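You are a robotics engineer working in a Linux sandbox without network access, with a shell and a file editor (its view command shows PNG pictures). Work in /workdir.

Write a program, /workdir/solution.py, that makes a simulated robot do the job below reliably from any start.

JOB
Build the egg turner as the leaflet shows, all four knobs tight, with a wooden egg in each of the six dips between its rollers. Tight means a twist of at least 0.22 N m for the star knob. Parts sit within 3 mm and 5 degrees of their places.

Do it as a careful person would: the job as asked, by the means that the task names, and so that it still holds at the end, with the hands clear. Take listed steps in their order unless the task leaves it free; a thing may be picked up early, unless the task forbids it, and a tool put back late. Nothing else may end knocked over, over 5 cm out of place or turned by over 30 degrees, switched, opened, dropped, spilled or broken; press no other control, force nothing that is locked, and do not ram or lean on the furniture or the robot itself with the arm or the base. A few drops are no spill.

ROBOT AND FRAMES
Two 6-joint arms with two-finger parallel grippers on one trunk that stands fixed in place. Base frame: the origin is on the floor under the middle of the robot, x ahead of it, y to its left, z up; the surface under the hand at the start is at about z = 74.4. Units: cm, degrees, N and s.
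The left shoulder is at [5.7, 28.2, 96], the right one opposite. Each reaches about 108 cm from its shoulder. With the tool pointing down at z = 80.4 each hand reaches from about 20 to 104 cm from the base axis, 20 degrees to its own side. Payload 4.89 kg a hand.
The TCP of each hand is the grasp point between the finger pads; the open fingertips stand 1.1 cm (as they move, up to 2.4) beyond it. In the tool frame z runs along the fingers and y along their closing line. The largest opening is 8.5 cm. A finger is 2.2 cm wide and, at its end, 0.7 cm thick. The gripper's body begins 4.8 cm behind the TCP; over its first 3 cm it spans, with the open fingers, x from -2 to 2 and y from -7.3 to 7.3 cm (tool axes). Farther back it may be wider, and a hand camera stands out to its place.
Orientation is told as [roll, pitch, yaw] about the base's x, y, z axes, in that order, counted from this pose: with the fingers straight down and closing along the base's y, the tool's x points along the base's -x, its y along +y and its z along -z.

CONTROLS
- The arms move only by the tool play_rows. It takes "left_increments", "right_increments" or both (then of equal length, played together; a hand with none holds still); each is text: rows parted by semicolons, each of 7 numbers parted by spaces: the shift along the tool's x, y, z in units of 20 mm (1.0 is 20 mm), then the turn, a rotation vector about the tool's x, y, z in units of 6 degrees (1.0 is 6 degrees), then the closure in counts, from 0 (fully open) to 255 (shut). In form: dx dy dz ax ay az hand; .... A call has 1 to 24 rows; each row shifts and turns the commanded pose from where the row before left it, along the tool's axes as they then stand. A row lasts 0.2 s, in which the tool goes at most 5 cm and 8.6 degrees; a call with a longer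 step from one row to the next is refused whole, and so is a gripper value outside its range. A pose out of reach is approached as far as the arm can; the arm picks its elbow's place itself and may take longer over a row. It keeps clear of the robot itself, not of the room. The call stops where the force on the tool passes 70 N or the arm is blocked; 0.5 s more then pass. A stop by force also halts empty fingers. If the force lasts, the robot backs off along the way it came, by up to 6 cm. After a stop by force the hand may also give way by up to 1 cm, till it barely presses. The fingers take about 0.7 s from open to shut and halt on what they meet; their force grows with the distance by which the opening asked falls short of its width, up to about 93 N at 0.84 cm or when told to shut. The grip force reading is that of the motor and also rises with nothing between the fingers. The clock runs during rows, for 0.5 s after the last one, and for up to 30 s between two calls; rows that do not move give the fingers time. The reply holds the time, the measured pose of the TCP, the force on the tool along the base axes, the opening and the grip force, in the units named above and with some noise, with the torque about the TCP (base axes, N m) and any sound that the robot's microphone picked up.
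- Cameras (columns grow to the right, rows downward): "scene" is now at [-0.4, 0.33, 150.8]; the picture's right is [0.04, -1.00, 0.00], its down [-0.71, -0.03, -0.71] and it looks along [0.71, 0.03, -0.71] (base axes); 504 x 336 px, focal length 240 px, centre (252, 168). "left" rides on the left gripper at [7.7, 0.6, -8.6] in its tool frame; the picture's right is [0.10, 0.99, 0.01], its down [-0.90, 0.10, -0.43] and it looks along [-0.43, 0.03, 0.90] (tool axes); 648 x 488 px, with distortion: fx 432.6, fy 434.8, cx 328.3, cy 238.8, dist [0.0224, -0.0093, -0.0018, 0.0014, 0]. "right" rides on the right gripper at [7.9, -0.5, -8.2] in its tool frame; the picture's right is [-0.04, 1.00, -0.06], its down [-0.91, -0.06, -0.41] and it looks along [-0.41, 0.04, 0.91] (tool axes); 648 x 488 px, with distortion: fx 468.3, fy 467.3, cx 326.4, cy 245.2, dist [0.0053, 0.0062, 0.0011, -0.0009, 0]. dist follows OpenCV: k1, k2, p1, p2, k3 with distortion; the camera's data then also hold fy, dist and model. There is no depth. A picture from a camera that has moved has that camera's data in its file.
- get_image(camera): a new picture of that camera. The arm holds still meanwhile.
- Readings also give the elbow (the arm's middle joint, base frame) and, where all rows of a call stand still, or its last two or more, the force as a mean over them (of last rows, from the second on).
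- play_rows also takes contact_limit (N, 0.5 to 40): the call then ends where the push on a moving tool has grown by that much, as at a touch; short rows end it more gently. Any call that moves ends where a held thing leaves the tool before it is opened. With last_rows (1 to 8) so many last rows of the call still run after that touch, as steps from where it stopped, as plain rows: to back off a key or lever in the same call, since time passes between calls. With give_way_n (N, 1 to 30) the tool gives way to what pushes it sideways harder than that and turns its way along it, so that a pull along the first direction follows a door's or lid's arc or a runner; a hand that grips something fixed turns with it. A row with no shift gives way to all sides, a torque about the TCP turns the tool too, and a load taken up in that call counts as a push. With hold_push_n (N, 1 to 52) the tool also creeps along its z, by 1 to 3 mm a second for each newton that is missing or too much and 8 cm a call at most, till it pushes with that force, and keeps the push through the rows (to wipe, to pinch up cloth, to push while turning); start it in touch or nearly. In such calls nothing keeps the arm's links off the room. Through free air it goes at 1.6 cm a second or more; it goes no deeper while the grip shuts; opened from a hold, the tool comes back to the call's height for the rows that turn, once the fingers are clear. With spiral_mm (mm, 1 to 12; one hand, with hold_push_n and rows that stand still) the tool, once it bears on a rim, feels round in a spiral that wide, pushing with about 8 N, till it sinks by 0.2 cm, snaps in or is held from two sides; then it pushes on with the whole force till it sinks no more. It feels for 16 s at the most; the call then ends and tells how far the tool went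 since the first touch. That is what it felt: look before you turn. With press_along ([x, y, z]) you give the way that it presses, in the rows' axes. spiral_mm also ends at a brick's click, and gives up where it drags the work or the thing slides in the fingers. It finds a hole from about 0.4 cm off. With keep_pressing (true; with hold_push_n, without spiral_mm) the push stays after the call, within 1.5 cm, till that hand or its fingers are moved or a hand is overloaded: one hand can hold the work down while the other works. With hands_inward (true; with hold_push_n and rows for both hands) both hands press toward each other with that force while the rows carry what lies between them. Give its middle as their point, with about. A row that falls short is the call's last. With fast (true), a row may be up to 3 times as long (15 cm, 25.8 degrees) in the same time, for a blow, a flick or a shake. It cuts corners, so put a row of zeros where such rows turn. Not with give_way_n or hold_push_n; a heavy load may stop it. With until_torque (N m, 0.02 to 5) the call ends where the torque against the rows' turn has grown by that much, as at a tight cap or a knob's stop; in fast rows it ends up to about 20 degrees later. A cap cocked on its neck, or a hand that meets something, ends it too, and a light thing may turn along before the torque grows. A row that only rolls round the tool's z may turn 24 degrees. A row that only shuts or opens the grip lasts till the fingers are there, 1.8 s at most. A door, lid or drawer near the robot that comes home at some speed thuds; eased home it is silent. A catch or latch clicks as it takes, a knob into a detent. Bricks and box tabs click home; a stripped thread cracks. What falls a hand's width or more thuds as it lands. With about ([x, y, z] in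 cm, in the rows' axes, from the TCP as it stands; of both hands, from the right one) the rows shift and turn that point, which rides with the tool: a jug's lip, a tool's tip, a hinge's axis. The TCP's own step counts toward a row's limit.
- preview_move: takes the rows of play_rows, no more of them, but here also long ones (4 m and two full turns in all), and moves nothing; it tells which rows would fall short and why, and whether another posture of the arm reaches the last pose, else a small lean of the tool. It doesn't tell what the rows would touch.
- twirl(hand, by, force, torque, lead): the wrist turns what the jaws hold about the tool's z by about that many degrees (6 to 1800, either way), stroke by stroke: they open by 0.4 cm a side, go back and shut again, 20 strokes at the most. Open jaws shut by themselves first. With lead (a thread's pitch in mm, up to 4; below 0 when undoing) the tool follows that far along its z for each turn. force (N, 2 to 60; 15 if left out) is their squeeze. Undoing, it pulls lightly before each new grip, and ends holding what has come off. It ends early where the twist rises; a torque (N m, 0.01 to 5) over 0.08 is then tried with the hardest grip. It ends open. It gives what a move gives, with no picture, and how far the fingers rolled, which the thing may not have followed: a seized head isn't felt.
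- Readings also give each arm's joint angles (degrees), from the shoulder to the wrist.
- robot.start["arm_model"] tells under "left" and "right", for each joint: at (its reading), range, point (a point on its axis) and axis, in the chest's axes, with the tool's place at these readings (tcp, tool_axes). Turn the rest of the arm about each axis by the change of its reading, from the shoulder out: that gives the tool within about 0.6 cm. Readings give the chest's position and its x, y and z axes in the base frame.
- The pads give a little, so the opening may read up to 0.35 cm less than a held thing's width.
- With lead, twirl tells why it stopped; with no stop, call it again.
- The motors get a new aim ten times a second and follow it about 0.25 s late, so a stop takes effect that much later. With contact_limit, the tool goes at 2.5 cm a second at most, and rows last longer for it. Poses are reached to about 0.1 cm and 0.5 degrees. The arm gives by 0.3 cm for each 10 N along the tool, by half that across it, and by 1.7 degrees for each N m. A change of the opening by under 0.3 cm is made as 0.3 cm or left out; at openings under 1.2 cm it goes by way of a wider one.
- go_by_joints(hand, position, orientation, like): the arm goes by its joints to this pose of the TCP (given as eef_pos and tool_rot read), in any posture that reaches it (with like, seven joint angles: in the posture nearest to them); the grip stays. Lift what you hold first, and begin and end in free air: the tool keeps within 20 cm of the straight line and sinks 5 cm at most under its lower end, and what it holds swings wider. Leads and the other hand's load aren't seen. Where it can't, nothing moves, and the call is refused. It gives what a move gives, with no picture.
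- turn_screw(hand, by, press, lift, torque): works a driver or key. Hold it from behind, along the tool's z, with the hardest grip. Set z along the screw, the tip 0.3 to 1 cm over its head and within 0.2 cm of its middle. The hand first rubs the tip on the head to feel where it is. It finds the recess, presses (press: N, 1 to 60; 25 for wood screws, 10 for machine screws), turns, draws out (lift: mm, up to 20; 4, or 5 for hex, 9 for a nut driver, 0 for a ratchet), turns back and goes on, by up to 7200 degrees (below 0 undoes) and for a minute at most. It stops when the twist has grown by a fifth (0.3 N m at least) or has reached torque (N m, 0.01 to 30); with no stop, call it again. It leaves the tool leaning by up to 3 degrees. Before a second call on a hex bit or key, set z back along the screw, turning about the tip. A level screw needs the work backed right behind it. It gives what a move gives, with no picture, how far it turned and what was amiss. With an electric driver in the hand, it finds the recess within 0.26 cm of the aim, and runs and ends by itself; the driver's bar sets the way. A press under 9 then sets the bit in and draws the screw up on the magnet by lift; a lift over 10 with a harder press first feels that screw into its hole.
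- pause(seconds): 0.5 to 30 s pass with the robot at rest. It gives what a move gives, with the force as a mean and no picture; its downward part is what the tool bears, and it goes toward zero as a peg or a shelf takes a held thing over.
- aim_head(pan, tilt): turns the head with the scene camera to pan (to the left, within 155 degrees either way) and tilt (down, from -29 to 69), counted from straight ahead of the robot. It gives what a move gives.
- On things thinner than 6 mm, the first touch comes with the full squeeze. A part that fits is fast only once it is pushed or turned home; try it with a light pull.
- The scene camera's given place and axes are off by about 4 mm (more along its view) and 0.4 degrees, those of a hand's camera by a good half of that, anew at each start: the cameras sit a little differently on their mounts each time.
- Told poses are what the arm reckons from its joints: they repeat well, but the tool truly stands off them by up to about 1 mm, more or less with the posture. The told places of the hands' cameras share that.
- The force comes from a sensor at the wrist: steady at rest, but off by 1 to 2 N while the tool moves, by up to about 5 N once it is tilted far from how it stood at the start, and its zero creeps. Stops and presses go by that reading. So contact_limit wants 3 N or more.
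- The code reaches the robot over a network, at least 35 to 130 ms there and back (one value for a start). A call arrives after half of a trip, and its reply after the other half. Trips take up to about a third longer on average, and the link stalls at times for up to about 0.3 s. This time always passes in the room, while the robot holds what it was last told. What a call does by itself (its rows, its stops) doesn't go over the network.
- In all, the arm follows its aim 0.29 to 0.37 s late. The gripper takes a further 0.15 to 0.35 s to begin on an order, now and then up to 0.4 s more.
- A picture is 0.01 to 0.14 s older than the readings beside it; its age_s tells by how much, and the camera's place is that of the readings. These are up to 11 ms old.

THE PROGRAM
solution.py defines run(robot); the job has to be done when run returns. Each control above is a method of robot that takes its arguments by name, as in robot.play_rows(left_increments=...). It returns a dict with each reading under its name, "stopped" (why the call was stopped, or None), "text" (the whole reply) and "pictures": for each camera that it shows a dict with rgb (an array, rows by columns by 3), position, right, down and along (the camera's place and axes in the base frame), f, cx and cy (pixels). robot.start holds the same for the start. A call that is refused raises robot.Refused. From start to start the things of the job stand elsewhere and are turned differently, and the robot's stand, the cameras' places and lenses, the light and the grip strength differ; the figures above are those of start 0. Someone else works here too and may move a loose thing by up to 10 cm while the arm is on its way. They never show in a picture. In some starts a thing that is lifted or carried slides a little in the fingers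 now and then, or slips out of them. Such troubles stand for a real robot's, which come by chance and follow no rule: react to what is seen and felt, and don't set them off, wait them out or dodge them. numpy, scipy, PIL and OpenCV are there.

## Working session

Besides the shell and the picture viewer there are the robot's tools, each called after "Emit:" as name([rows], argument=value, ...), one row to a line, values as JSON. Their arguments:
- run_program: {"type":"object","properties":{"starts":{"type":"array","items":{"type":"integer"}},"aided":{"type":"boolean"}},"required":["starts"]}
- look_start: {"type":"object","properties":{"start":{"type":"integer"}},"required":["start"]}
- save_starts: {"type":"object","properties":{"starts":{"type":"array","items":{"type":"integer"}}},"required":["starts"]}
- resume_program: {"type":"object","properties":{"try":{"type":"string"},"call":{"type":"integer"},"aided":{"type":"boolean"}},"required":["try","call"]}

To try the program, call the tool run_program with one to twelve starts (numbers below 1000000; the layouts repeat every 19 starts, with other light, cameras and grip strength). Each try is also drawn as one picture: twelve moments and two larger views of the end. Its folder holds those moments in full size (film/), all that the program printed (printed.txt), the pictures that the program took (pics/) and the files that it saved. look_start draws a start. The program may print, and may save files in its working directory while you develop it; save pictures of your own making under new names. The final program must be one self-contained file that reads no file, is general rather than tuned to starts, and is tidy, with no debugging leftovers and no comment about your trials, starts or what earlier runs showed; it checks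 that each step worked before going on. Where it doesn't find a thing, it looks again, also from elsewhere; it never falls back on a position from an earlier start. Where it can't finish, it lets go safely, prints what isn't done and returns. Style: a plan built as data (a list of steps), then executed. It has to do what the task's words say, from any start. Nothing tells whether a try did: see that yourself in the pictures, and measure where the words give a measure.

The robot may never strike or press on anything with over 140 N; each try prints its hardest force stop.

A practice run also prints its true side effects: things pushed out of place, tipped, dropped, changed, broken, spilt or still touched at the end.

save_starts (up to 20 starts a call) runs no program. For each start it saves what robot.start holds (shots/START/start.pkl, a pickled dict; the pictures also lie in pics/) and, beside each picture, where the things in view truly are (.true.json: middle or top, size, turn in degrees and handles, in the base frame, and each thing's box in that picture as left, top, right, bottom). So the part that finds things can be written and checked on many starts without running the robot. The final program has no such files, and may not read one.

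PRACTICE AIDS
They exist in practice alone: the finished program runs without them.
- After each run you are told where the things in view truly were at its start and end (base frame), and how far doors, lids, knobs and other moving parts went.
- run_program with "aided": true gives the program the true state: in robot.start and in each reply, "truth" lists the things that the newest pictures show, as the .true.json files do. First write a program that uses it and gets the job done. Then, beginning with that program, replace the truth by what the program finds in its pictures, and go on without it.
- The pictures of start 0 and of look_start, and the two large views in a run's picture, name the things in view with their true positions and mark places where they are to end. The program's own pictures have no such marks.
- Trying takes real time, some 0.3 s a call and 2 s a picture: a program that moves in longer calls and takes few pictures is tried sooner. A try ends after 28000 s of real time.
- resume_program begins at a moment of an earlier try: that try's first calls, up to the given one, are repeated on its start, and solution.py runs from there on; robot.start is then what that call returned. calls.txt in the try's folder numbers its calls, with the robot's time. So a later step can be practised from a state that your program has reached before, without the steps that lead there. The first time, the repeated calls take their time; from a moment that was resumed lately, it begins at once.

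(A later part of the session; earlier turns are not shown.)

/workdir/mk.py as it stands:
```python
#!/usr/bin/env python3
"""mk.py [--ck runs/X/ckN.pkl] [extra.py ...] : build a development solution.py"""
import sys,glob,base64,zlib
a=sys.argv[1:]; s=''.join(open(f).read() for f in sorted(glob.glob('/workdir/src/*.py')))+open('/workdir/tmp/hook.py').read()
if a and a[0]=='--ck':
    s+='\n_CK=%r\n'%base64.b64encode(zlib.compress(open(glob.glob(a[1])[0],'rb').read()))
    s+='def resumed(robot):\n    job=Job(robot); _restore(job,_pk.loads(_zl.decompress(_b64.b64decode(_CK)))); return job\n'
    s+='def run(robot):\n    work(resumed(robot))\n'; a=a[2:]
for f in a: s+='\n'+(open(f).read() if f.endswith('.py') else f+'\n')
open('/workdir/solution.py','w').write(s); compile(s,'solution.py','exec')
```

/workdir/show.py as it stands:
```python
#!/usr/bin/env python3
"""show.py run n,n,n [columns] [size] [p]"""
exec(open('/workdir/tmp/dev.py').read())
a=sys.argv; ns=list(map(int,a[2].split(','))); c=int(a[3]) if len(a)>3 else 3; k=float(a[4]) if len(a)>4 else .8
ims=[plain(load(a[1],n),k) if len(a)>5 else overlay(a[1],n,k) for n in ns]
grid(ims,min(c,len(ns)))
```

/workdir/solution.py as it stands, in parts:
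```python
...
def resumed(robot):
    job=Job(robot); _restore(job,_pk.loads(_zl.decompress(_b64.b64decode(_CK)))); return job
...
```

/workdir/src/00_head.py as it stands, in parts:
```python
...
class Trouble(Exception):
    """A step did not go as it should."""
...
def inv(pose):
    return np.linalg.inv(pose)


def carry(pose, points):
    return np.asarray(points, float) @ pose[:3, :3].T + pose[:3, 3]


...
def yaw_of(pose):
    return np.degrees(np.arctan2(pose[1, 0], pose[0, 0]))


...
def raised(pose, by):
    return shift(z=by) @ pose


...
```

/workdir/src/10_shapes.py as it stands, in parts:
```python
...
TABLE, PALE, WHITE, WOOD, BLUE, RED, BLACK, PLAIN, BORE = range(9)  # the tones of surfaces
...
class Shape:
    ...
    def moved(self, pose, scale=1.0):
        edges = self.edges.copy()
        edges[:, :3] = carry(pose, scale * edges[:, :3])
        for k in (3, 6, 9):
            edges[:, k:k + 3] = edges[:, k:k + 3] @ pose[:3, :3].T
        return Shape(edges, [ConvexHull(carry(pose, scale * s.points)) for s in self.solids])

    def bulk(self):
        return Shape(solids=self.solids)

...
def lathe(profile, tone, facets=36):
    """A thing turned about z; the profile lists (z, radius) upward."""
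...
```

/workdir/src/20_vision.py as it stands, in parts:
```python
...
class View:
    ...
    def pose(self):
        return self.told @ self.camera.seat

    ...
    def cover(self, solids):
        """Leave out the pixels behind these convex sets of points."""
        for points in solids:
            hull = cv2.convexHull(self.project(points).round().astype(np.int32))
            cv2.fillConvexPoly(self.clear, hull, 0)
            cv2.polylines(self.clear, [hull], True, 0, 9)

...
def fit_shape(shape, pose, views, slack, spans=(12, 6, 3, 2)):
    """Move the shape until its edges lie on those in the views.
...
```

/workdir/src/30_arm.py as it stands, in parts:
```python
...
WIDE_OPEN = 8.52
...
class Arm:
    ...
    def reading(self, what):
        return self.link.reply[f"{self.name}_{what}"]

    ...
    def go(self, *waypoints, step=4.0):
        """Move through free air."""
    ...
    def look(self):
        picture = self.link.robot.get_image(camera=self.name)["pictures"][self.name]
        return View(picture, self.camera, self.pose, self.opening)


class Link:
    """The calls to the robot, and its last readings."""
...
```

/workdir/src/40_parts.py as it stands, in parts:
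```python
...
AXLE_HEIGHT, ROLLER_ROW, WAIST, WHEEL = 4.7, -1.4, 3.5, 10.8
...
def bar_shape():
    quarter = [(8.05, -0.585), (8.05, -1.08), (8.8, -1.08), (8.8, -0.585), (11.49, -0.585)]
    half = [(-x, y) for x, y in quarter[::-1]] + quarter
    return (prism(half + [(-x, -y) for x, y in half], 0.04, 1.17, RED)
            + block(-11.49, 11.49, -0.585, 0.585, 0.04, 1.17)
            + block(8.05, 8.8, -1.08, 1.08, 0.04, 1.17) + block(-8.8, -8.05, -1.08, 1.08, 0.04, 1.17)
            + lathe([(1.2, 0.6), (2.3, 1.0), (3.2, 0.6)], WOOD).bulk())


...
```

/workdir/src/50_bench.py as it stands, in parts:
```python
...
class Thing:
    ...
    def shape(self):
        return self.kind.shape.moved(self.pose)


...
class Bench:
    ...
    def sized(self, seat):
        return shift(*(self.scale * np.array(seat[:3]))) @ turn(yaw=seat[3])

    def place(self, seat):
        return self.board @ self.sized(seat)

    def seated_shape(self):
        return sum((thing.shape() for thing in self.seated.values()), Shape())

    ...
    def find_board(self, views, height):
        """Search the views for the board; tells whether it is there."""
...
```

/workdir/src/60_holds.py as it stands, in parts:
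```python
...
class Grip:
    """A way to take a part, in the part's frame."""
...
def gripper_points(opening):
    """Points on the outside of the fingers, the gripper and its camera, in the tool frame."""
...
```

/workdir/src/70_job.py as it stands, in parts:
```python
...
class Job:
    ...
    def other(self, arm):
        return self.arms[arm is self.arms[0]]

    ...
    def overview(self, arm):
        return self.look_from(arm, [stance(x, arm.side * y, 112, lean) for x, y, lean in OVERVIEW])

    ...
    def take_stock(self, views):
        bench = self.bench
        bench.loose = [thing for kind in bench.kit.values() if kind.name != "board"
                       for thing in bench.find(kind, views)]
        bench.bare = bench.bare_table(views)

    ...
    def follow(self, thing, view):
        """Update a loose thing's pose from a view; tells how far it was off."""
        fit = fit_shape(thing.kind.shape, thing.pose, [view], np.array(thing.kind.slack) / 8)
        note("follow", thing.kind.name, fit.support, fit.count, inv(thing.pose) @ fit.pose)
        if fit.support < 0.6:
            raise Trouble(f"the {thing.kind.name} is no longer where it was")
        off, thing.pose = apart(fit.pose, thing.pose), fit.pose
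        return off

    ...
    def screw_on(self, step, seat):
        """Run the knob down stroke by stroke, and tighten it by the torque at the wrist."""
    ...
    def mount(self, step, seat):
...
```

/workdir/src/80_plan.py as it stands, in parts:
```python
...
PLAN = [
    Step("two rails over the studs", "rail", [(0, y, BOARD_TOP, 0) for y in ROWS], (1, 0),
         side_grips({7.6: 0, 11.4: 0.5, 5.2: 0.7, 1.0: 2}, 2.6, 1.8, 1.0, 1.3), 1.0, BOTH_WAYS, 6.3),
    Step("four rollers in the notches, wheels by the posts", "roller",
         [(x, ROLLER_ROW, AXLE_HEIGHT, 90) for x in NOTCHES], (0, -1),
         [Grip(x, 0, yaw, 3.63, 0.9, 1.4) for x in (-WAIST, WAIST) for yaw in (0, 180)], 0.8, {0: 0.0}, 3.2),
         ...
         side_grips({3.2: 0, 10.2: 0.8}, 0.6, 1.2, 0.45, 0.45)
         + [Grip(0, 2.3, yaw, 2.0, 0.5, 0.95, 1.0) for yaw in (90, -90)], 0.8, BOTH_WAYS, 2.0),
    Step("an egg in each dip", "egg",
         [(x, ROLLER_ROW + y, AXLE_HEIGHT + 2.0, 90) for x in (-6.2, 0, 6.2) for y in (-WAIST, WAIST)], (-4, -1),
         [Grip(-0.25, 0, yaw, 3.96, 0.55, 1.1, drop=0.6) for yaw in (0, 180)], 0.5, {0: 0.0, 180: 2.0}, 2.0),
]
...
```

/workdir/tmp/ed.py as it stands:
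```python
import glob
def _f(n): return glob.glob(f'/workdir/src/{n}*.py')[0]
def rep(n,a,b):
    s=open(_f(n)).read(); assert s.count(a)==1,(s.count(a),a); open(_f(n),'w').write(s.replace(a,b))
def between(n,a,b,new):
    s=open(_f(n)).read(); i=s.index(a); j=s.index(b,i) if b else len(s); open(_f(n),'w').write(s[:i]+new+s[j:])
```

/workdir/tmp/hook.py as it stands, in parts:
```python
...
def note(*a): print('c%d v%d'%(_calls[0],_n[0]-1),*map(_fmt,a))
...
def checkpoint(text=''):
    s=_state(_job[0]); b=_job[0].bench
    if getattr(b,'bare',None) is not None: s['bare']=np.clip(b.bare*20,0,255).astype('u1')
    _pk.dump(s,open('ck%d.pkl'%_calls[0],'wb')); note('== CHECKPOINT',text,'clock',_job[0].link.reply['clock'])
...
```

```bash
cd /workdir && python3 - <<'E'
exec(open('tmp/ed.py').read())
rep(40,"lathe([(1.2, 0.6), (2.3, 1.0), (3.2, 0.6)], WOOD)","lathe([(1.2, 0.6), (2.3, 0.83), (3.1, 0.65)], WOOD)")
rep(80,"Grip(0, 2.3, yaw, 2.0, 0.5, 0.95, 1.0)","Grip(0, 2.3, yaw, 1.62, 0.5, 0.95, 1.0)")
E
cat > tmp/x1.py <<'E'
def run(robot):
    global note
    job=resumed(robot); b=job.bench
    def watch(tag):
        arm=job.hold.arm; v=job.other(arm).look()
        v.cover([carry(arm.pose, np.vstack([gripper_points(WIDE_OPEN), gripper_points(WIDE_OPEN) - [0, 0, 15]]))])
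        rigid=sum((t.shape() if t.kind.name!='roller' else t.shape().bulk() for t in b.seated.values()),b.kit['board'].shape)
        B=fit_shape(rigid,b.board,[v],(.3,.3,0,0,0,1),(6,3,2)).pose
        out=[]
        for seat,t in list(b.seated.items()):
            if t.kind.name!='roller': continue
            b.seated.pop(seat); P=b.sized(seat)
            around=(b.kit['board'].shape+b.seated_shape()).bulk().moved(inv(P))
            f=fit_shape(t.kind.shape+around,B@P,[v],(.3,.03,.03,0,0,.1),(6,3,2)); b.seated[seat]=t
            out.append((inv(B@P)@f.pose)[0,3])
        note(tag,(inv(b.board)@B)[:2,3],yaw_of(inv(b.board)@B),np.mean(out),arm.reading('ft_force'),arm.pose[2,3])
    c=Link.call; on=[0]
    def call(self,control,**k):
        r=c(self,control,**k)
        if on[0]: watch('%d%s'%(job.hold.arm.opening,''.join(x[0] for x in k if 'incr' not in x)))
        return r
    Link.call=call
    step=PLAN[3]
    def lower(job,step,seat):
        on[0]=1; job.screw_on(step,seat); on[0]=0
    step.lower=lower
    job.mount(step,(-13.5,-9.7,6.5,0))
E
./mk.py --ck runs/017_start0/ck275.pkl tmp/x1.py
```

```text
(no output)
```

Emit:
resume_program(try="017_start0", call=275)

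```text
start 0: the program ran to its end; ended at 755 s after 149 calls; force stops 0; side effects: none; picture: runs/018_start0/film.png
truly, at the start (base frame, cm): turner base board middle [85.4, 1.0, 78.0], turned -97.0 degrees; notched rail middle [83.2, 50.5, 76.1], turned -17.0 degrees; blue keeper strip middle [89.8, 33.1, 74.9], turned 1.0 degrees; notched rail middle [77.3, 38.6, 76.1], turned 16.0 degrees; blue keeper strip middle [83.9, 26.0, 74.9], turned -6.0 degrees; red push bar middle [85.2, 21.0, 76.0], turned -10.0 degrees; beech roller middle [80.7, -21.3, 77.1], turned -73.0 degrees; beech roller middle [82.6, -27.3, 77.1], turned -73.0 degrees; beech roller middle [84.4, -33.2, 77.1], turned -73.0 degrees; beech roller middle [86.2, -39.2, 77.1], turned -73.0 degrees; white wooden egg middle [64.5, 15.0, 76.9], turned 110.0 degrees; white wooden egg middle [64.4, 9.1, 76.9], turned 89.0 degrees; white wooden egg middle [64.3, 3.1, 76.9], turned -66.0 degrees; white wooden egg middle [64.1, -3.0, 76.9], turned -96.0 degrees; white wooden egg middle [64.0, -9.0, 76.9], turned 109.0 degrees; white wooden egg middle [63.8, -15.0, 76.9], turned -88.0 degrees
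truly, at the end (base frame, cm): turner base board middle [81.6, 1.5, 78.0], turned -95.0 degrees; notched rail middle [88.3, 0.9, 77.9], turned 85.0 degrees; blue keeper strip middle [72.2, 2.3, 80.2], turned -95.0 degrees; notched rail middle [72.2, 2.4, 77.9], turned -96.0 degrees; blue keeper strip middle [88.3, 0.9, 80.2], turned -95.0 degrees; red push bar middle [85.2, 21.0, 76.0], turned -10.0 degrees; beech roller middle [82.5, 10.5, 79.0], turned -95.0 degrees; beech roller middle [82.0, 4.5, 79.0], turned -96.0 degrees; beech roller middle [80.7, -7.4, 79.0], turned -95.0 degrees; beech roller middle [81.4, -1.4, 79.0], turned -95.0 degrees; white wooden egg middle [64.5, 15.0, 76.9], turned 110.0 degrees; white wooden egg middle [64.4, 9.1, 76.9], turned 89.0 degrees; white wooden egg middle [64.3, 3.1, 76.9], turned -66.0 degrees; white wooden egg middle [64.1, -3.0, 76.9], turned -96.0 degrees; white wooden egg middle [64.0, -9.0, 76.9], turned 109.0 degrees; white wooden egg middle [63.8, -15.0, 76.9], turned -88.0 degrees
40 -0.10] 84.59
c351 v98 3 [0.25 -0.25] 0.31 0.02 [-0.10 0.00 0.00] 84.59
c353 v99 3f [0.25 -0.25] 0.30 0.02 [0.20 -0.50 0.40] 84.55
c355 v100 2 [0.24 -0.24] 0.31 0.02 [0.10 -0.20 0.50] 84.57
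c357 v101 2u [0.26 -0.25] 0.28 0.02 [-0.10 2.90 0.30] 84.53
c359 v102 3 [0.24 -0.24] 0.30 0.02 [-0.40 -0.30 0.30] 84.53
c361 v103 3f [0.25 -0.25] 0.28 0.02 [0.40 -0.10 0.00] 84.49
c363 v104 2 [0.25 -0.25] 0.28 0.02 [0.30 0.20 0.10] 84.51
c365 v105 2u [0.26 -0.25] 0.32 0.03 [-0.70 2.70 0.30] 84.44
c367 v106 3 [0.26 -0.26] 0.30 0.03 [0.30 -0.10 0.20] 84.56
c369 v107 3f [0.26 -0.26] 0.30 0.03 [0.00 -0.10 0.20] 84.48
c371 v108 2 [0.24 -0.25] 0.32 0.03 [0.00 0.40 0.30] 84.49
c373 v109 2u [0.26 -0.25] 0.29 0.03 [-0.30 2.30 0.70] 84.45
c375 v110 3 [0.26 -0.25] 0.30 0.03 [-0.20 -0.20 0.10] 84.46
c377 v111 3f [0.25 -0.24] 0.31 0.03 [-0.10 0.40 0.50] 84.43
c379 v112 2 [0.26 -0.25] 0.33 0.04 [-0.20 -0.10 0.70] 84.43
c381 v113 2u [0.26 -0.25] 0.32 0.05 [-0.30 2.10 0.30] 84.37
c383 v114 3 [0.26 -0.25] 0.31 0.05 [0.20 0.00 0.30] 84.39
c385 v115 3f [0.25 -0.23] 0.29 0.04 [0.10 -0.20 0.20] 84.42
c387 v116 2 [0.26 -0.25] 0.32 0.06 [0.00 -0.30 0.60] 84.35
c389 v117 2u [0.26 -0.25] 0.33 0.07 [0.20 -0.30 -1.80] 84.29
c391 v118 3 [0.26 -0.25] 0.33 0.06 [0.40 -0.30 0.20] 84.37
c393 v119 3f [0.26 -0.25] 0.33 0.06 [0.10 -0.10 0.30] 84.32
c395 v120 2 [0.25 -0.24] 0.34 0.07 [-0.30 0.20 0.40] 84.33
c397 v121 2u [0.26 -0.25] 0.32 0.07 [0.10 0.00 0.40] 84.28
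c399 v122 3 [0.26 -0.25] 0.31 0.07 [0.20 0.00 0.60] 84.28
c401 v123 3f [0.26 -0.25] 0.33 0.07 [0.00 0.00 -0.10] 84.26
c403 v124 2 [0.26 -0.24] 0.32 0.06 [0.90 -0.20 0.60] 84.27
c405 v125 2u [0.25 -0.24] 0.33 0.08 [1.00 -0.80 0.50] 84.25
c405 v125 stop 2160 -0.14 [1.00 -0.80 0.50] 2.52
c407 v126 2 [0.27 -0.25] 0.33 0.07 [-1.00 -0.10 1.60] 84.25
c407 v126    torque 0.19
c409 v127 2 [0.25 -0.24] 0.31 0.07 [1.90 -0.80 0.40] 84.25
c409 v127    torque 0.17
c411 v128 2 [0.26 -0.25] 0.33 0.07 [-2.00 0.50 2.20] 84.25
c411 v128    torque 0.25
c413 v129 2 [0.27 -0.25] 0.31 0.07 [-1.30 0.50 1.20] 84.25
c413 v129    torque 0.22
c415 v130 2 [0.26 -0.25] 0.30 0.07 [1.10 -1.00 0.60] 84.25
c415 v130    torque 0.30
c417 v131 2 [0.26 -0.26] 0.33 0.07 [-0.30 0.90 0.20] 84.25
c417 v131    torque 0.37
c419 v132 2 [0.26 -0.25] 0.31 0.08 [0.70 -0.60 0.10] 84.25
c419 v132    torque 0.39
c419 v132 tight 2160 0.39 [0.70 -0.60 0.10] 2.52
c424 v134 board 0.91 0.96 82 <0.07 -0.07 0.00 | 0.00 0.00 0.20>
c424 v134 seated knob 0.95 105 <-0.02 -0.01 -0.09 | 0.00 -0.06 -0.06>
```

```bash
cd /workdir && head -48 runs/018_start0/printed.txt | cut -c1-120
```

```text
c275 v62 == CHECKPOINT knob clock 549.50
c275 v62 hold knob [-13.50 -9.70 6.50 0] left <0.00 0.00 3.46 | 0.00 0.00 0.00> 90 1.10 -0.55
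c277 v63 follow knob 0.96 47 <0.06 -0.04 0.00 | 0.00 0.00 0.35>
c279 v64 follow knob 0.89 50 <0.01 0.02 0.00 | 0.00 0.00 0.02>
c282 v64 width 2.52 2.58 35.60
c285 v65 in hand 1.00 5 <0.00 -0.01 0.04 | -0.00 0.00 -0.00>
c286 v66    own <-0.00 -0.01 -0.00 | 0.00 0.23 0.00>
c286 v66 in hand 0.43 26 <0.01 -0.02 -0.00 | 0.00 0.00 -0.00>
c286 v66 board 0.94 0.98 90 <-0.02 0.01 0.00 | 0.00 0.00 -0.05>
c288 v67 in hand 0.70 26 <-0.04 -0.02 -0.00 | -0.00 0.00 0.00>
c291 v68 2 [0.20 -0.18] -0.10 -0.07 [0.00 -0.10 0.10] 85.71
c293 v69 2c [0.23 -0.23] 0.22 -0.05 [-0.20 -0.20 0.90] 84.86
c293 v69 touch 0.62 0.80
c295 v70 2 [0.23 -0.24] 0.21 -0.03 [-3.40 -2.70 1.10] 84.85
c295 v70 turned 0.61 1.00
c297 v71 2 [0.23 -0.24] 0.20 -0.04 [-1.70 -3.00 -3.50] 84.85
c297 v71 pull 0.61 -3.60
c299 v72 2 [0.21 -0.22] 0.20 -0.03 [-2.70 -2.80 0.90] 84.85
c299 v72 stroke 180 <0.00 0.00 3.46 | 0.00 0.00 180.00>
c301 v73 3 [0.22 -0.23] 0.18 -0.04 [-0.10 -0.10 0.30] 84.85
c303 v74 3 [0.22 -0.22] 0.16 -0.04 [-0.30 0.10 0.00] 86.90
c305 v75 3 [0.21 -0.23] 0.18 -0.04 [0.30 0.30 0.40] 84.82
c307 v76 2 [0.22 -0.23] 0.22 -0.04 [3.70 0.40 0.30] 84.84
c309 v77 2u [0.23 -0.24] 0.21 -0.03 [-0.10 2.90 0.50] 84.79
c311 v78 3 [0.23 -0.24] 0.21 -0.03 [0.40 0.10 0.30] 84.89
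c313 v79 3f [0.23 -0.24] 0.21 -0.03 [0.20 -0.10 0.40] 84.81
c315 v80 2 [0.23 -0.25] 0.24 -0.03 [0.50 0.00 0.30] 84.83
c317 v81 2u [0.24 -0.25] 0.25 -0.02 [-0.70 3.10 -0.10] 84.79
c319 v82 3 [0.24 -0.25] 0.24 -0.02 [-0.20 0.30 0.10] 84.80
c321 v83 3f [0.22 -0.24] 0.24 -0.02 [-0.20 0.20 0.20] 84.81
c323 v84 2 [0.23 -0.25] 0.28 -0.02 [0.20 0.30 0.40] 84.82
c325 v85 2u [0.25 -0.25] 0.25 -0.01 [-0.40 3.20 0.30] 84.75
c327 v86 3 [0.24 -0.25] 0.26 -0.01 [-0.40 0.50 -0.30] 84.75
c329 v87 3f [0.23 -0.25] 0.27 -0.01 [-0.10 0.40 0.40] 84.72
c331 v88 2 [0.23 -0.25] 0.27 -0.01 [0.20 0.20 0.40] 84.73
c333 v89 2u [0.23 -0.24] 0.29 -0.00 [0.10 3.00 0.10] 84.69
c335 v90 3 [0.24 -0.25] 0.27 -0.00 [0.10 0.20 0.20] 84.69
c337 v91 3f [0.25 -0.25] 0.27 -0.00 [0.00 0.10 0.10] 84.64
c339 v92 2 [0.24 -0.25] 0.28 -0.00 [0.30 0.20 0.40] 84.67
c341 v93 2u [0.24 -0.26] 0.29 0.02 [-0.90 3.10 0.40] 84.63
c343 v94 3 [0.25 -0.26] 0.31 0.00 [0.20 0.10 -0.10] 84.60
c345 v95 3f [0.25 -0.25] 0.29 -0.00 [0.10 0.20 0.10] 84.62
c347 v96 2 [0.25 -0.26] 0.32 0.01 [-0.20 0.30 0.50] 84.64
c349 v97 2u [0.26 -0.25] 0.28 0.02 [-0.40 2.40 -0.10] 84.59
c351 v98 3 [0.25 -0.25] 0.31 0.02 [-0.10 0.00 0.00] 84.59
c353 v99 3f [0.25 -0.25] 0.30 0.02 [0.20 -0.50 0.40] 84.55
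c355 v100 2 [0.24 -0.24] 0.31 0.02 [0.10 -0.20 0.50] 84.57
c357 v101 2u [0.26 -0.25] 0.28 0.02 [-0.10 2.90 0.30] 84.53
```

```bash
cd /workdir && ./mk.py --ck runs/017_start0/ck529.pkl
```

```text
(no output)
```

Emit:
resume_program(try="017_start0", call=529)

```text
start 0: the program crashed; ended at 1203 s after 52 calls; force stops 0; side effects: none; picture: runs/019_start0/film.png
truly, at the start (base frame, cm): turner base board middle [85.4, 1.0, 78.0], turned -97.0 degrees; notched rail middle [83.2, 50.5, 76.1], turned -17.0 degrees; blue keeper strip middle [89.8, 33.1, 74.9], turned 1.0 degrees; notched rail middle [77.3, 38.6, 76.1], turned 16.0 degrees; blue keeper strip middle [83.9, 26.0, 74.9], turned -6.0 degrees; red push bar middle [85.2, 21.0, 76.0], turned -10.0 degrees; beech roller middle [80.7, -21.3, 77.1], turned -73.0 degrees; beech roller middle [82.6, -27.3, 77.1], turned -73.0 degrees; beech roller middle [84.4, -33.2, 77.1], turned -73.0 degrees; beech roller middle [86.2, -39.2, 77.1], turned -73.0 degrees; white wooden egg middle [64.5, 15.0, 76.9], turned 110.0 degrees; white wooden egg middle [64.4, 9.1, 76.9], turned 89.0 degrees; white wooden egg middle [64.3, 3.1, 76.9], turned -66.0 degrees; white wooden egg middle [64.1, -3.0, 76.9], turned -96.0 degrees; white wooden egg middle [64.0, -9.0, 76.9], turned 109.0 degrees; white wooden egg middle [63.8, -15.0, 76.9], turned -88.0 degrees
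truly, at the end (base frame, cm): turner base board middle [81.6, 1.4, 78.0], turned -96.0 degrees; notched rail middle [88.3, 0.8, 77.9], turned 84.0 degrees; blue keeper strip middle [72.2, 2.5, 80.2], turned -96.0 degrees; notched rail middle [72.2, 2.4, 77.9], turned -96.0 degrees; blue keeper strip middle [88.3, 0.7, 80.2], turned -96.0 degrees; red push bar middle [90.6, 0.5, 82.0], turned 84.0 degrees; beech roller middle [82.6, 10.5, 78.9], turned -96.0 degrees; beech roller middle [82.0, 4.5, 78.9], turned -96.0 degrees; beech roller middle [80.7, -7.5, 78.9], turned -95.0 degrees; beech roller middle [81.4, -1.5, 78.9], turned -96.0 degrees; white wooden egg middle [84.6, 7.2, 80.6], turned -95.0 degrees; white wooden egg middle [64.3, 9.0, 76.9], turned 89.0 degrees; white wooden egg middle [69.1, 3.3, 77.1], turned -42.0 degrees; white wooden egg middle [64.1, -3.0, 76.9], turned -96.0 degrees; white wooden egg middle [63.9, -9.1, 76.9], turned 109.0 degrees; white wooden egg middle [63.8, -15.1, 76.9], turned -88.0 degrees
.00 0.00> 0 0.60 0.98
c553 v91 follow egg 0.82 41 <-0.04 -0.03 0.03 | -0.00 -0.06 0.38>
c555 v92 follow egg 0.72 37 <-0.00 -0.04 0.04 | -0.00 -0.03 0.26>
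c558 v92 width 3.76 3.85 30.10
c562 v93 in hand 0.73 7 <0.03 -0.00 0.08 | -0.00 0.18 0.00>
c563 v94    own <-0.03 -0.01 -0.01 | -0.00 -2.02 0.00>
c563 v94 in hand 0.61 17 <-0.07 -0.01 -0.00 | 0.00 0.00 0.00>
c563 v94 board 0.78 0.95 41 <0.02 0.00 0.00 | 0.00 0.00 0.01>
c565 v95 in hand 0.56 17 <0.01 -0.01 -0.00 | 0.00 0.00 0.00>
c567 v95 lowered False 0.64 [-0.20 -0.30 0.20] [0.06 -0.01 0.01]
c572 v97 board 0.80 0.70 81 <0.00 0.01 0.00 | 0.00 0.00 0.00>
c572 v97 seated egg 0.99 54 <0.44 0.06 -0.23 | 0.04 5.75 0.77>
c572 v97 == CHECKPOINT egg clock 1188.30
c572 v97 hold egg [0 2.10 6.70 90] left <-0.24 0.00 1.70 | 0.00 0.00 0.00> 0 0.60 0.91
c574 v98 follow egg 0.98 41 <0.01 0.01 0.04 | -0.00 -0.13 0.13>
c576 v99 follow egg 1.00 34 <-0.01 -0.01 0.09 | 0.00 -0.28 -0.18>
c579 v99 width 3.76 3.85 28.20
c581 v99 REPLY play_rows stopped in row 8 (left hand): the held thing left the tool; the commanded pose is now the measured one []
Traceback (most recent call last):
  File "solution.py", line 1329, in run
    work(resumed(robot))
    ~~~~^^^^^^^^^^^^^^^^
  File "solution.py", line 1323, in work
    _w(job); checkpoint("end")
    ~~^^^^^
  File "solution.py", line 1268, in work
    job.mount(step, seat)
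    ~~~~~~~~~^^^^^^^^^^^^
  File "solution.py", line 1319, in _mount2
    checkpoint(step.kind); return _mount(self,step,seat)
                                  ~~~~~~^^^^^^^^^^^^^^^^
  File "solution.py", line 1191, in mount
    self.line_up(step, seat)
    ~~~~~~~~~~~~^^^^^^^^^^^^
  File "solution.py", line 1081, in line_up
    self.travel(arm, shift(*aside * (aside[0] < 1.5)) @ over(17 - seat[2]))
    ~~~~~~~~~~~^^^^^^^^^^^^^^^^^^^^^^^^^^^^^^^^^^^^^^^^^^^^^^^^^^^^^^^^^^^^
  File "solution.py", line 979, in travel
    arm.go(*self.route(arm, target), step=3.0 if self.hold else 4.5)
    ~~~~~~^^^^^^^^^^^^^^^^^^^^^^^^^^^^^^^^^^^^^^^^^^^^^^^^^^^^^^^^^^
  File "solution.py", line 544, in go
    raise Trouble(f"the {self.name} arm was stopped: {stopped}")
<run_path>.Trouble: the left arm was stopped: stopped in row 8 (left hand): the held thing left the tool; the commanded pose is now the measured one
```

```bash
cd /workdir && head -20 runs/019_start0/printed.txt | cut -c1-140; tail -8 runs/019_start0/calls.txt | cut -c1-600; ./show.py 019 87,89,92,94,95,96 3 0.8
```

```text
c529 v83 == CHECKPOINT bar clock 1120.10
c529 v83 hold bar [0 9.40 6.30 0] left <-0.00 -0.39 4.09 | 0.00 -12.00 90.00> 0 1.10 0.81
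c532 v84 follow bar 1.00 140 <0.03 -0.02 -0.00 | 0.00 0.00 -0.03>
c534 v85 follow bar 0.99 136 <0.02 0.01 -0.00 | 0.00 0.00 0.02>
c537 v85 width 1.52 1.57 56.00
c540 v86 in hand 0.95 110 <0.05 0.03 0.05 | -0.00 0.63 -0.00>
c541 v87    own <-0.07 0.00 0.00 | -0.00 -1.50 0.18>
c541 v87 in hand 0.74 105 <-0.16 0.00 -0.00 | -0.00 0.00 -0.00>
c541 v87 board 0.78 0.86 134 <0.03 -0.00 0.00 | 0.00 0.00 0.08>
c543 v88 in hand 0.68 105 <-0.00 -0.01 0.00 | 0.00 0.00 0.00>
c545 v88 lowered True -0.06 [0.40 -0.10 1.20] [-0.02 0.05 0.01]
c550 v90 board 0.76 0.93 74 <0.01 -0.02 0.00 | 0.00 0.00 0.02>
c550 v90 seated bar 0.83 242 <-0.00 0.03 -0.16 | 0.00 -0.16 -0.37>
c550 v90 == CHECKPOINT egg clock 1153.90
c550 v90 hold egg [-6.20 2.10 6.70 90] left <-0.24 0.00 1.70 | 0.00 0.00 0.00> 0 0.60 0.98
c553 v91 follow egg 0.82 41 <-0.04 -0.03 0.03 | -0.00 -0.06 0.38>
c555 v92 follow egg 0.72 37 <-0.00 -0.04 0.04 | -0.00 -0.03 0.26>
c558 v92 width 3.76 3.85 30.10
c562 v93 in hand 0.73 7 <0.03 -0.00 0.08 | -0.00 0.18 0.00>
c563 v94    own <-0.03 -0.01 -0.01 | -0.00 -2.02 0.00>
574 1192.0 s get_image
575 1194.2 s play_rows
576 1194.2 s get_image
577 1195.2 s play_rows
578 1197.8 s play_rows
579 1199.1 s play_rows
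580 1200.7 s play_rows
581 1202.9 s play_rows
```

View /workdir/tmp/a.png

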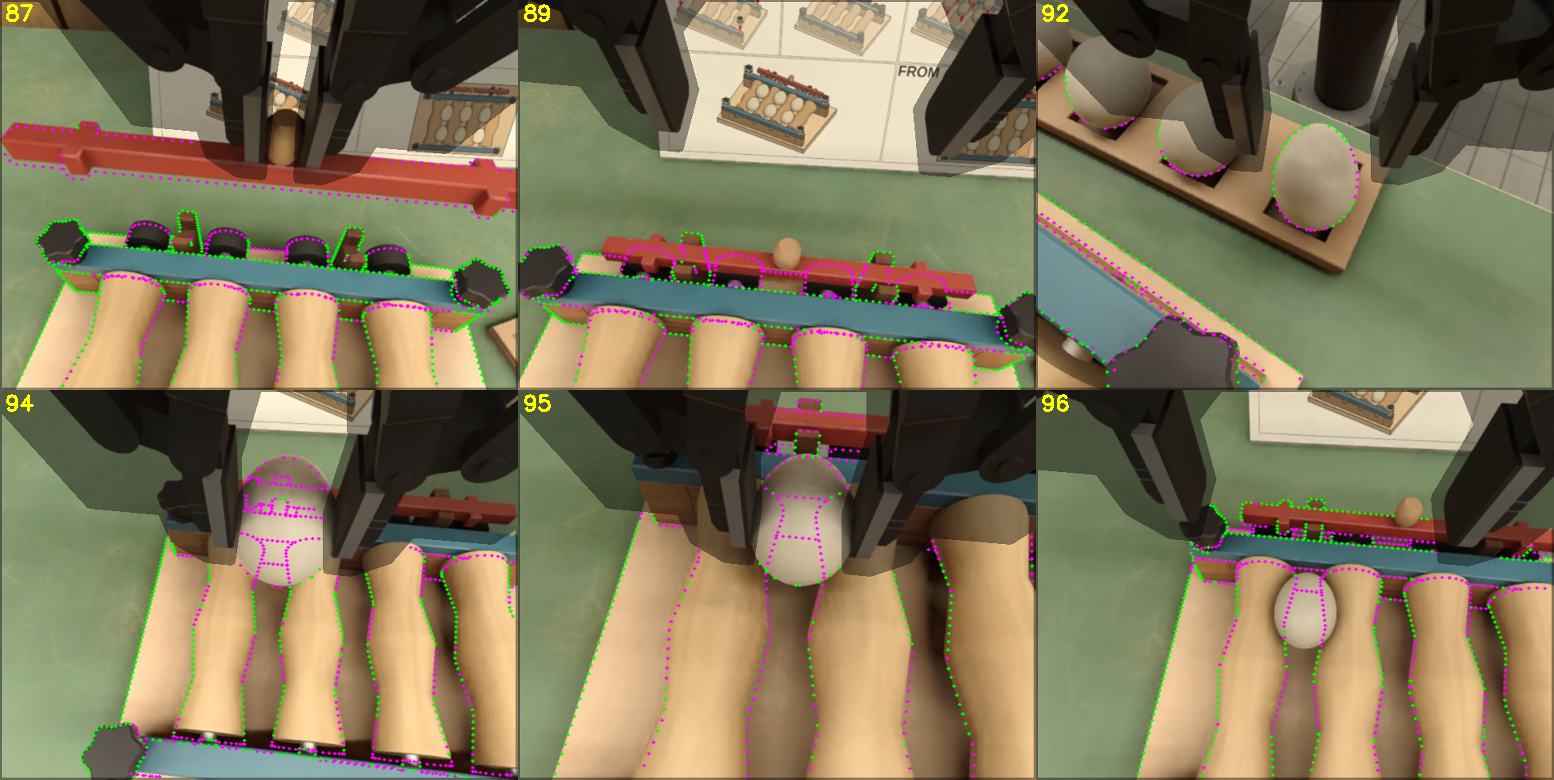

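View /workdir/runs/019_start0/film.png

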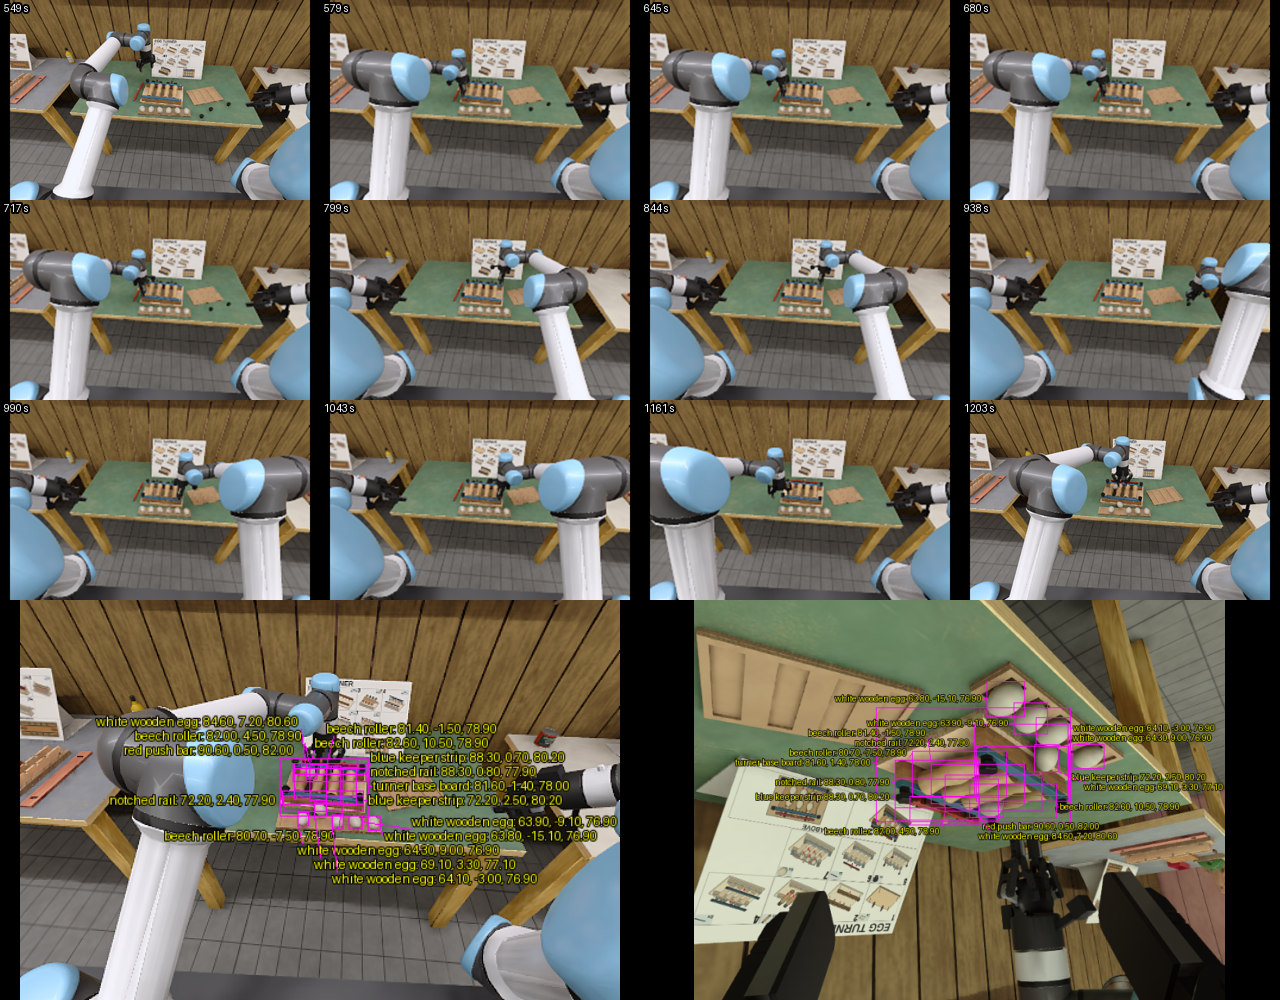

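```bash
cd /workdir && cat > tmp/x1.py <<'E'
PLAN[5].grips=[Grip(-0.25, 0, yaw, 3.96, 0.85, 1.1, drop=0.9) for yaw in (0, 180)]
_c2=Link.call
def call(self,control,**k):
    r=_c2(self,control,**k); h=_job[0].hold
    if h: note('    .',h.arm.opening,h.arm.reading('grasp_force'),h.arm.reading('eef_pos'),r['clock'])
    if r['stopped']: print(r['text'])
    return r
Link.call=call
E
./mk.py --ck runs/019_start0/ck572.pkl tmp/x1.py
```

```text
(no output)
```

Emit:
resume_program(try="019_start0", call=572)

```text
start 0: the program crashed; ended at 1284 s after 66 calls; force stops 0; side effects: none; picture: runs/020_start0/film.png
truly, at the start (base frame, cm): turner base board middle [85.4, 1.0, 78.0], turned -97.0 degrees; notched rail middle [83.2, 50.5, 76.1], turned -17.0 degrees; blue keeper strip middle [89.8, 33.1, 74.9], turned 1.0 degrees; notched rail middle [77.3, 38.6, 76.1], turned 16.0 degrees; blue keeper strip middle [83.9, 26.0, 74.9], turned -6.0 degrees; red push bar middle [85.2, 21.0, 76.0], turned -10.0 degrees; beech roller middle [80.7, -21.3, 77.1], turned -73.0 degrees; beech roller middle [82.6, -27.3, 77.1], turned -73.0 degrees; beech roller middle [84.4, -33.2, 77.1], turned -73.0 degrees; beech roller middle [86.2, -39.2, 77.1], turned -73.0 degrees; white wooden egg middle [64.5, 15.0, 76.9], turned 110.0 degrees; white wooden egg middle [64.4, 9.1, 76.9], turned 89.0 degrees; white wooden egg middle [64.3, 3.1, 76.9], turned -66.0 degrees; white wooden egg middle [64.1, -3.0, 76.9], turned -96.0 degrees; white wooden egg middle [64.0, -9.0, 76.9], turned 109.0 degrees; white wooden egg middle [63.8, -15.0, 76.9], turned -88.0 degrees
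truly, at the end (base frame, cm): turner base board middle [81.6, 1.4, 78.0], turned -96.0 degrees; notched rail middle [88.3, 0.8, 77.9], turned 84.0 degrees; blue keeper strip middle [72.2, 2.5, 80.2], turned -96.0 degrees; notched rail middle [72.2, 2.4, 77.9], turned -96.0 degrees; blue keeper strip middle [88.3, 0.7, 80.2], turned -96.0 degrees; red push bar middle [90.6, 0.5, 82.0], turned 84.0 degrees; beech roller middle [82.6, 10.5, 78.9], turned -96.0 degrees; beech roller middle [82.0, 4.4, 78.9], turned -95.0 degrees; beech roller middle [80.6, -7.6, 78.9], turned -96.0 degrees; beech roller middle [81.4, -1.6, 78.9], turned -96.0 degrees; white wooden egg middle [84.6, 7.2, 80.6], turned -94.0 degrees; white wooden egg middle [83.5, -4.9, 80.7], turned -102.0 degrees; white wooden egg middle [84.1, 1.2, 80.6], turned -99.0 degrees; white wooden egg middle [64.1, -3.0, 76.9], turned -96.0 degrees; white wooden egg middle [64.0, -9.1, 76.9], turned 109.0 degrees; white wooden egg middle [78.1, 7.9, 80.5], turned -96.0 degrees
seated egg 0.99 54 <0.49 -0.05 -0.21 | -0.32 10.78 -3.39>
c614 v111 == CHECKPOINT egg clock 1248.20
c614 v111 hold egg [-6.20 -4.90 6.70 90] left <-0.24 0.00 1.40 | 0.00 0.00 0.00> 0 0.60 1.25
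c616 v112 follow egg 0.98 41 <-0.01 -0.03 0.04 | -0.00 -0.12 0.22>
c618 v113 follow egg 1.00 34 <-0.05 0.01 0.08 | 0.00 -0.27 -0.35>
c621 v113 width 3.76 3.85 29.40
c622 v113     . 3.76 29.20 [63.59 -15.11 81.49] 1260.60
c623 v113     . 3.76 28.50 [74.20 8.15 92.66] 1264.40
c624 v114 in hand 0.00 0 <-0.00 -0.00 0.00 | -0.00 0.00 0.00>
c625 v115    own <-0.14 -0.01 -0.01 | 0.00 -2.02 -0.00>
c625 v115 in hand 0.43 14 <-0.19 -0.01 -0.00 | -0.00 0.00 0.00>
c625 v115 board 0.93 0.99 109 <-0.01 0.02 0.00 | 0.00 0.00 -0.00>
c626 v115     . 3.76 28.80 [77.09 7.89 84.30] 1267.00
c627 v116 in hand 0.44 14 <0.02 -0.01 0.00 | -0.00 0.00 0.00>
c628 v116     . 3.76 28.60 [77.09 7.89 84.31] 1268.10
c629 v116     . 3.76 28.50 [77.09 7.91 83.32] 1270.10
c629 v116 lowered False 0.95 [-0.20 0.10 0.40] [-0.01 -0.01 0.01]
c630 v116     . 4.39 0.00 [77.09 7.91 83.33] 1271.40
c634 v118 board 0.87 0.96 127 <0.02 -0.00 0.00 | 0.00 0.00 0.02>
c634 v118 seated egg 0.91 49 <0.60 0.02 -0.30 | 0.09 11.46 0.94>
c634 v118 == CHECKPOINT egg clock 1274.70
c634 v118 hold egg [0 -4.90 6.70 90] left <-0.24 0.00 1.40 | 0.00 0.00 0.00> 0 0.60 2.35
c636 v119 follow egg 0.74 41 <0.02 0.04 0.02 | -0.00 -0.05 0.46>
c638 v120 follow egg 0.60 37 <0.03 -0.02 0.02 | -0.00 -0.03 0.72>
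Traceback (most recent call last):
  File "solution.py", line 1329, in run
    work(resumed(robot))
    ~~~~^^^^^^^^^^^^^^^^
  File "solution.py", line 1323, in work
    _w(job); checkpoint("end")
    ~~^^^^^
  File "solution.py", line 1268, in work
    job.mount(step, seat)
    ~~~~~~~~~^^^^^^^^^^^^
  File "solution.py", line 1319, in _mount2
    checkpoint(step.kind); return _mount(self,step,seat)
                                  ~~~~~~^^^^^^^^^^^^^^^^
  File "solution.py", line 1190, in mount
    self.take(step, hold)
    ~~~~~~~~~^^^^^^^^^^^^
  File "solution.py", line 1051, in take
    self.follow(thing, arm.look())
    ~~~~~~~~~~~^^^^^^^^^^^^^^^^^^^
  File "solution.py", line 1036, in follow
    raise Trouble(f"the {thing.kind.name} is no longer where it was")
<run_path>.Trouble: the egg is no longer where it was
```

```bash
cd /workdir && head -42 runs/020_start0/printed.txt | cut -c1-140; ./show.py 020 101,108,115,117,119,120 3 0.8
```

```text
c572 v97 == CHECKPOINT egg clock 1188.40
c572 v97 hold egg [0 2.10 6.70 90] left <-0.24 0.00 1.40 | 0.00 0.00 0.00> 0 0.60 0.90
c574 v98 follow egg 0.97 41 <0.03 0.02 0.04 | -0.00 -0.13 0.09>
c576 v99 follow egg 0.95 34 <-0.04 -0.02 0.08 | -0.00 -0.24 0.35>
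c579 v99 width 3.76 3.85 29.10
c580 v99     . 3.76 28.80 [64.13 2.91 81.44] 1200.70
c581 v99     . 3.76 29.10 [80.38 1.53 92.72] 1203.90
c582 v100 in hand 0.00 0 <0.00 0.00 0.00 | -0.00 0.00 -0.00>
c583 v101    own <0.10 -0.01 -0.01 | 0.00 -1.22 -0.00>
c583 v101 in hand 0.75 13 <0.06 -0.01 -0.00 | -0.00 0.00 -0.00>
c583 v101 board 0.77 0.97 95 <-0.03 0.02 0.00 | 0.00 0.00 -0.03>
c584 v101     . 3.76 29.20 [83.43 1.18 84.36] 1206.50
c585 v102 in hand 0.67 15 <-0.01 -0.01 -0.00 | 0.00 0.00 0.00>
c586 v102     . 3.76 29.10 [83.43 1.19 84.39] 1207.50
c587 v102     . 3.76 29.30 [83.50 1.20 83.30] 1209.50
c587 v102 lowered False 0.93 [-0.20 0.20 0.10] [-0.02 -0.01 0.01]
c588 v102     . 4.39 0.10 [83.49 1.19 83.31] 1210.80
c592 v104 board 0.83 0.87 127 <0.01 0.01 0.00 | 0.00 0.00 0.05>
c592 v104 seated egg 0.98 54 <0.49 -0.00 -0.35 | -0.28 11.75 -2.76>
c592 v104 == CHECKPOINT egg clock 1214.10
c592 v104 hold egg [6.20 2.10 6.70 90] left <-0.24 0.00 1.40 | 0.00 0.00 0.00> 0 1.10 -0.10
c595 v105 follow egg 0.81 41 <0.00 0.00 0.03 | -0.00 -0.06 0.02>
c597 v106 follow egg 0.75 37 <0.01 0.00 0.05 | -0.00 -0.07 0.03>
c600 v106 width 3.72 3.85 25.40
c601 v106     . 3.72 25.50 [64.66 9.02 81.38] 1230.80
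c602 v106     . 3.72 25.30 [78.35 -3.29 92.35] 1236.30
c603 v106     . 3.72 25.80 [79.75 -4.50 92.72] 1237.90
c604 v107 in hand 0.29 3 <0.00 0.00 0.01 | 0.00 0.02 -0.00>
c605 v108    own <0.01 -0.01 -0.01 | -0.00 -1.78 0.00>
c605 v108 in hand 0.39 14 <-0.03 -0.00 -0.00 | 0.00 0.00 -0.00>
c605 v108 board 0.72 0.98 62 <-0.00 0.01 0.00 | 0.00 0.00 -0.03>
c606 v108     . 3.72 25.90 [82.74 -4.77 84.38] 1240.50
c607 v109 in hand 0.42 12 <0.01 -0.01 -0.00 | 0.00 0.00 -0.00>
c608 v109     . 3.72 25.40 [82.75 -4.77 84.40] 1241.60
c609 v109     . 3.72 25.50 [82.80 -4.76 83.34] 1243.50
c609 v109 lowered False 0.96 [0.20 -0.10 0.60] [0.03 0.03 0.01]
c610 v109     . 4.91 0.10 [82.81 -4.76 83.34] 1244.90
c614 v111 board 0.81 0.79 89 <0.01 -0.01 0.00 | 0.00 0.00 0.02>
c614 v111 seated egg 0.99 54 <0.49 -0.05 -0.21 | -0.32 10.78 -3.39>
c614 v111 == CHECKPOINT egg clock 1248.20
c614 v111 hold egg [-6.20 -4.90 6.70 90] left <-0.24 0.00 1.40 | 0.00 0.00 0.00> 0 0.60 1.25
c616 v112 follow egg 0.98 41 <-0.01 -0.03 0.04 | -0.00 -0.12 0.22>
```

View /workdir/tmp/a.png

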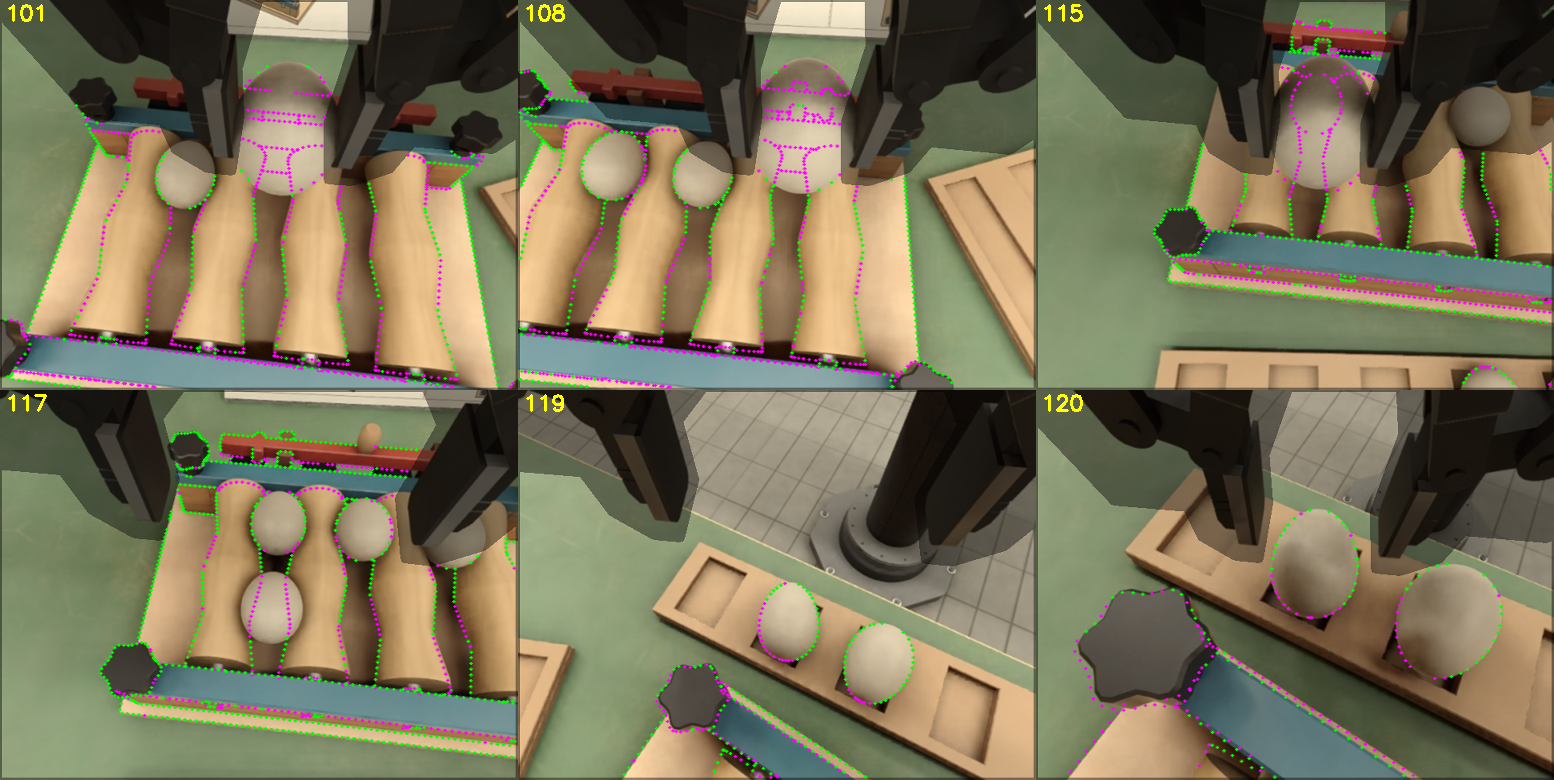

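```bash
cd /workdir && nproc && python3 - <<'E'
exec(open('tmp/ed.py').read())
rep(70,"if fit.support < 0.6:\n            raise Trouble(f\"the {thing.kind.name} is no longer","if fit.support < 0.45:\n            raise Trouble(f\"the {thing.kind.name} is no longer")
rep(80,"[(x, ROLLER_ROW + y, AXLE_HEIGHT + 2.0, 90)","[(x, ROLLER_ROW + y + 0.22, AXLE_HEIGHT + 1.7, 90)")
rep(80,"Grip(-0.25, 0, yaw, 3.96, 0.55, 1.1, drop=0.6)","Grip(-0.25, 0, yaw, 3.96, 0.85, 1.0, drop=1.05)")
rep(80,"{0: 0.0, 180: 2.0}, 2.0)","{0: 0.0, 180: 2.0}, 2.5)")
E
cat > tmp/x1.py <<'E'
def recover(job):
    b=job.bench
    for arm in job.arms:
        if job.hold and job.hold.arm is arm and arm.opening>job.hold.width-.3:
            checkpoint('stuck'); arm.look(); job.other(arm).look(); raise SystemError('held')
    job.hold=None
    for arm in job.arms:
        if arm.aim[2,3]<b.table+15: arm.go(raised(arm.aim,5))
        arm.asked=WIDE_OPEN
    V=[v for arm in job.arms for v in job.overview(arm)]
    b.find_board(V[2:4]+V[6:],b.table); job.take_stock(V); note('stock',[t.kind.name for t in b.loose])
def work(job):
    for step in PLAN:
        for seat in sorted(step.seats, key=lambda seat: job.bench.place(seat)[:2, 3] @ step.order):
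            for k in range(3):
                try:
                    if seat not in job.bench.seated: job.mount(step, seat)
                    break
                except Trouble as t:
                    note('TROUBLE',t)
                    if 'can be brought' in str(t): return
                    try: recover(job)
                    except SystemError: return
    checkpoint('end')
_run=run
def run(robot):
    try: _run(robot)
    except Exception: print(_tb.format_exc()[-500:])
    print(' '*3000)
E
./mk.py tmp/x1.py
```

```text
2
```

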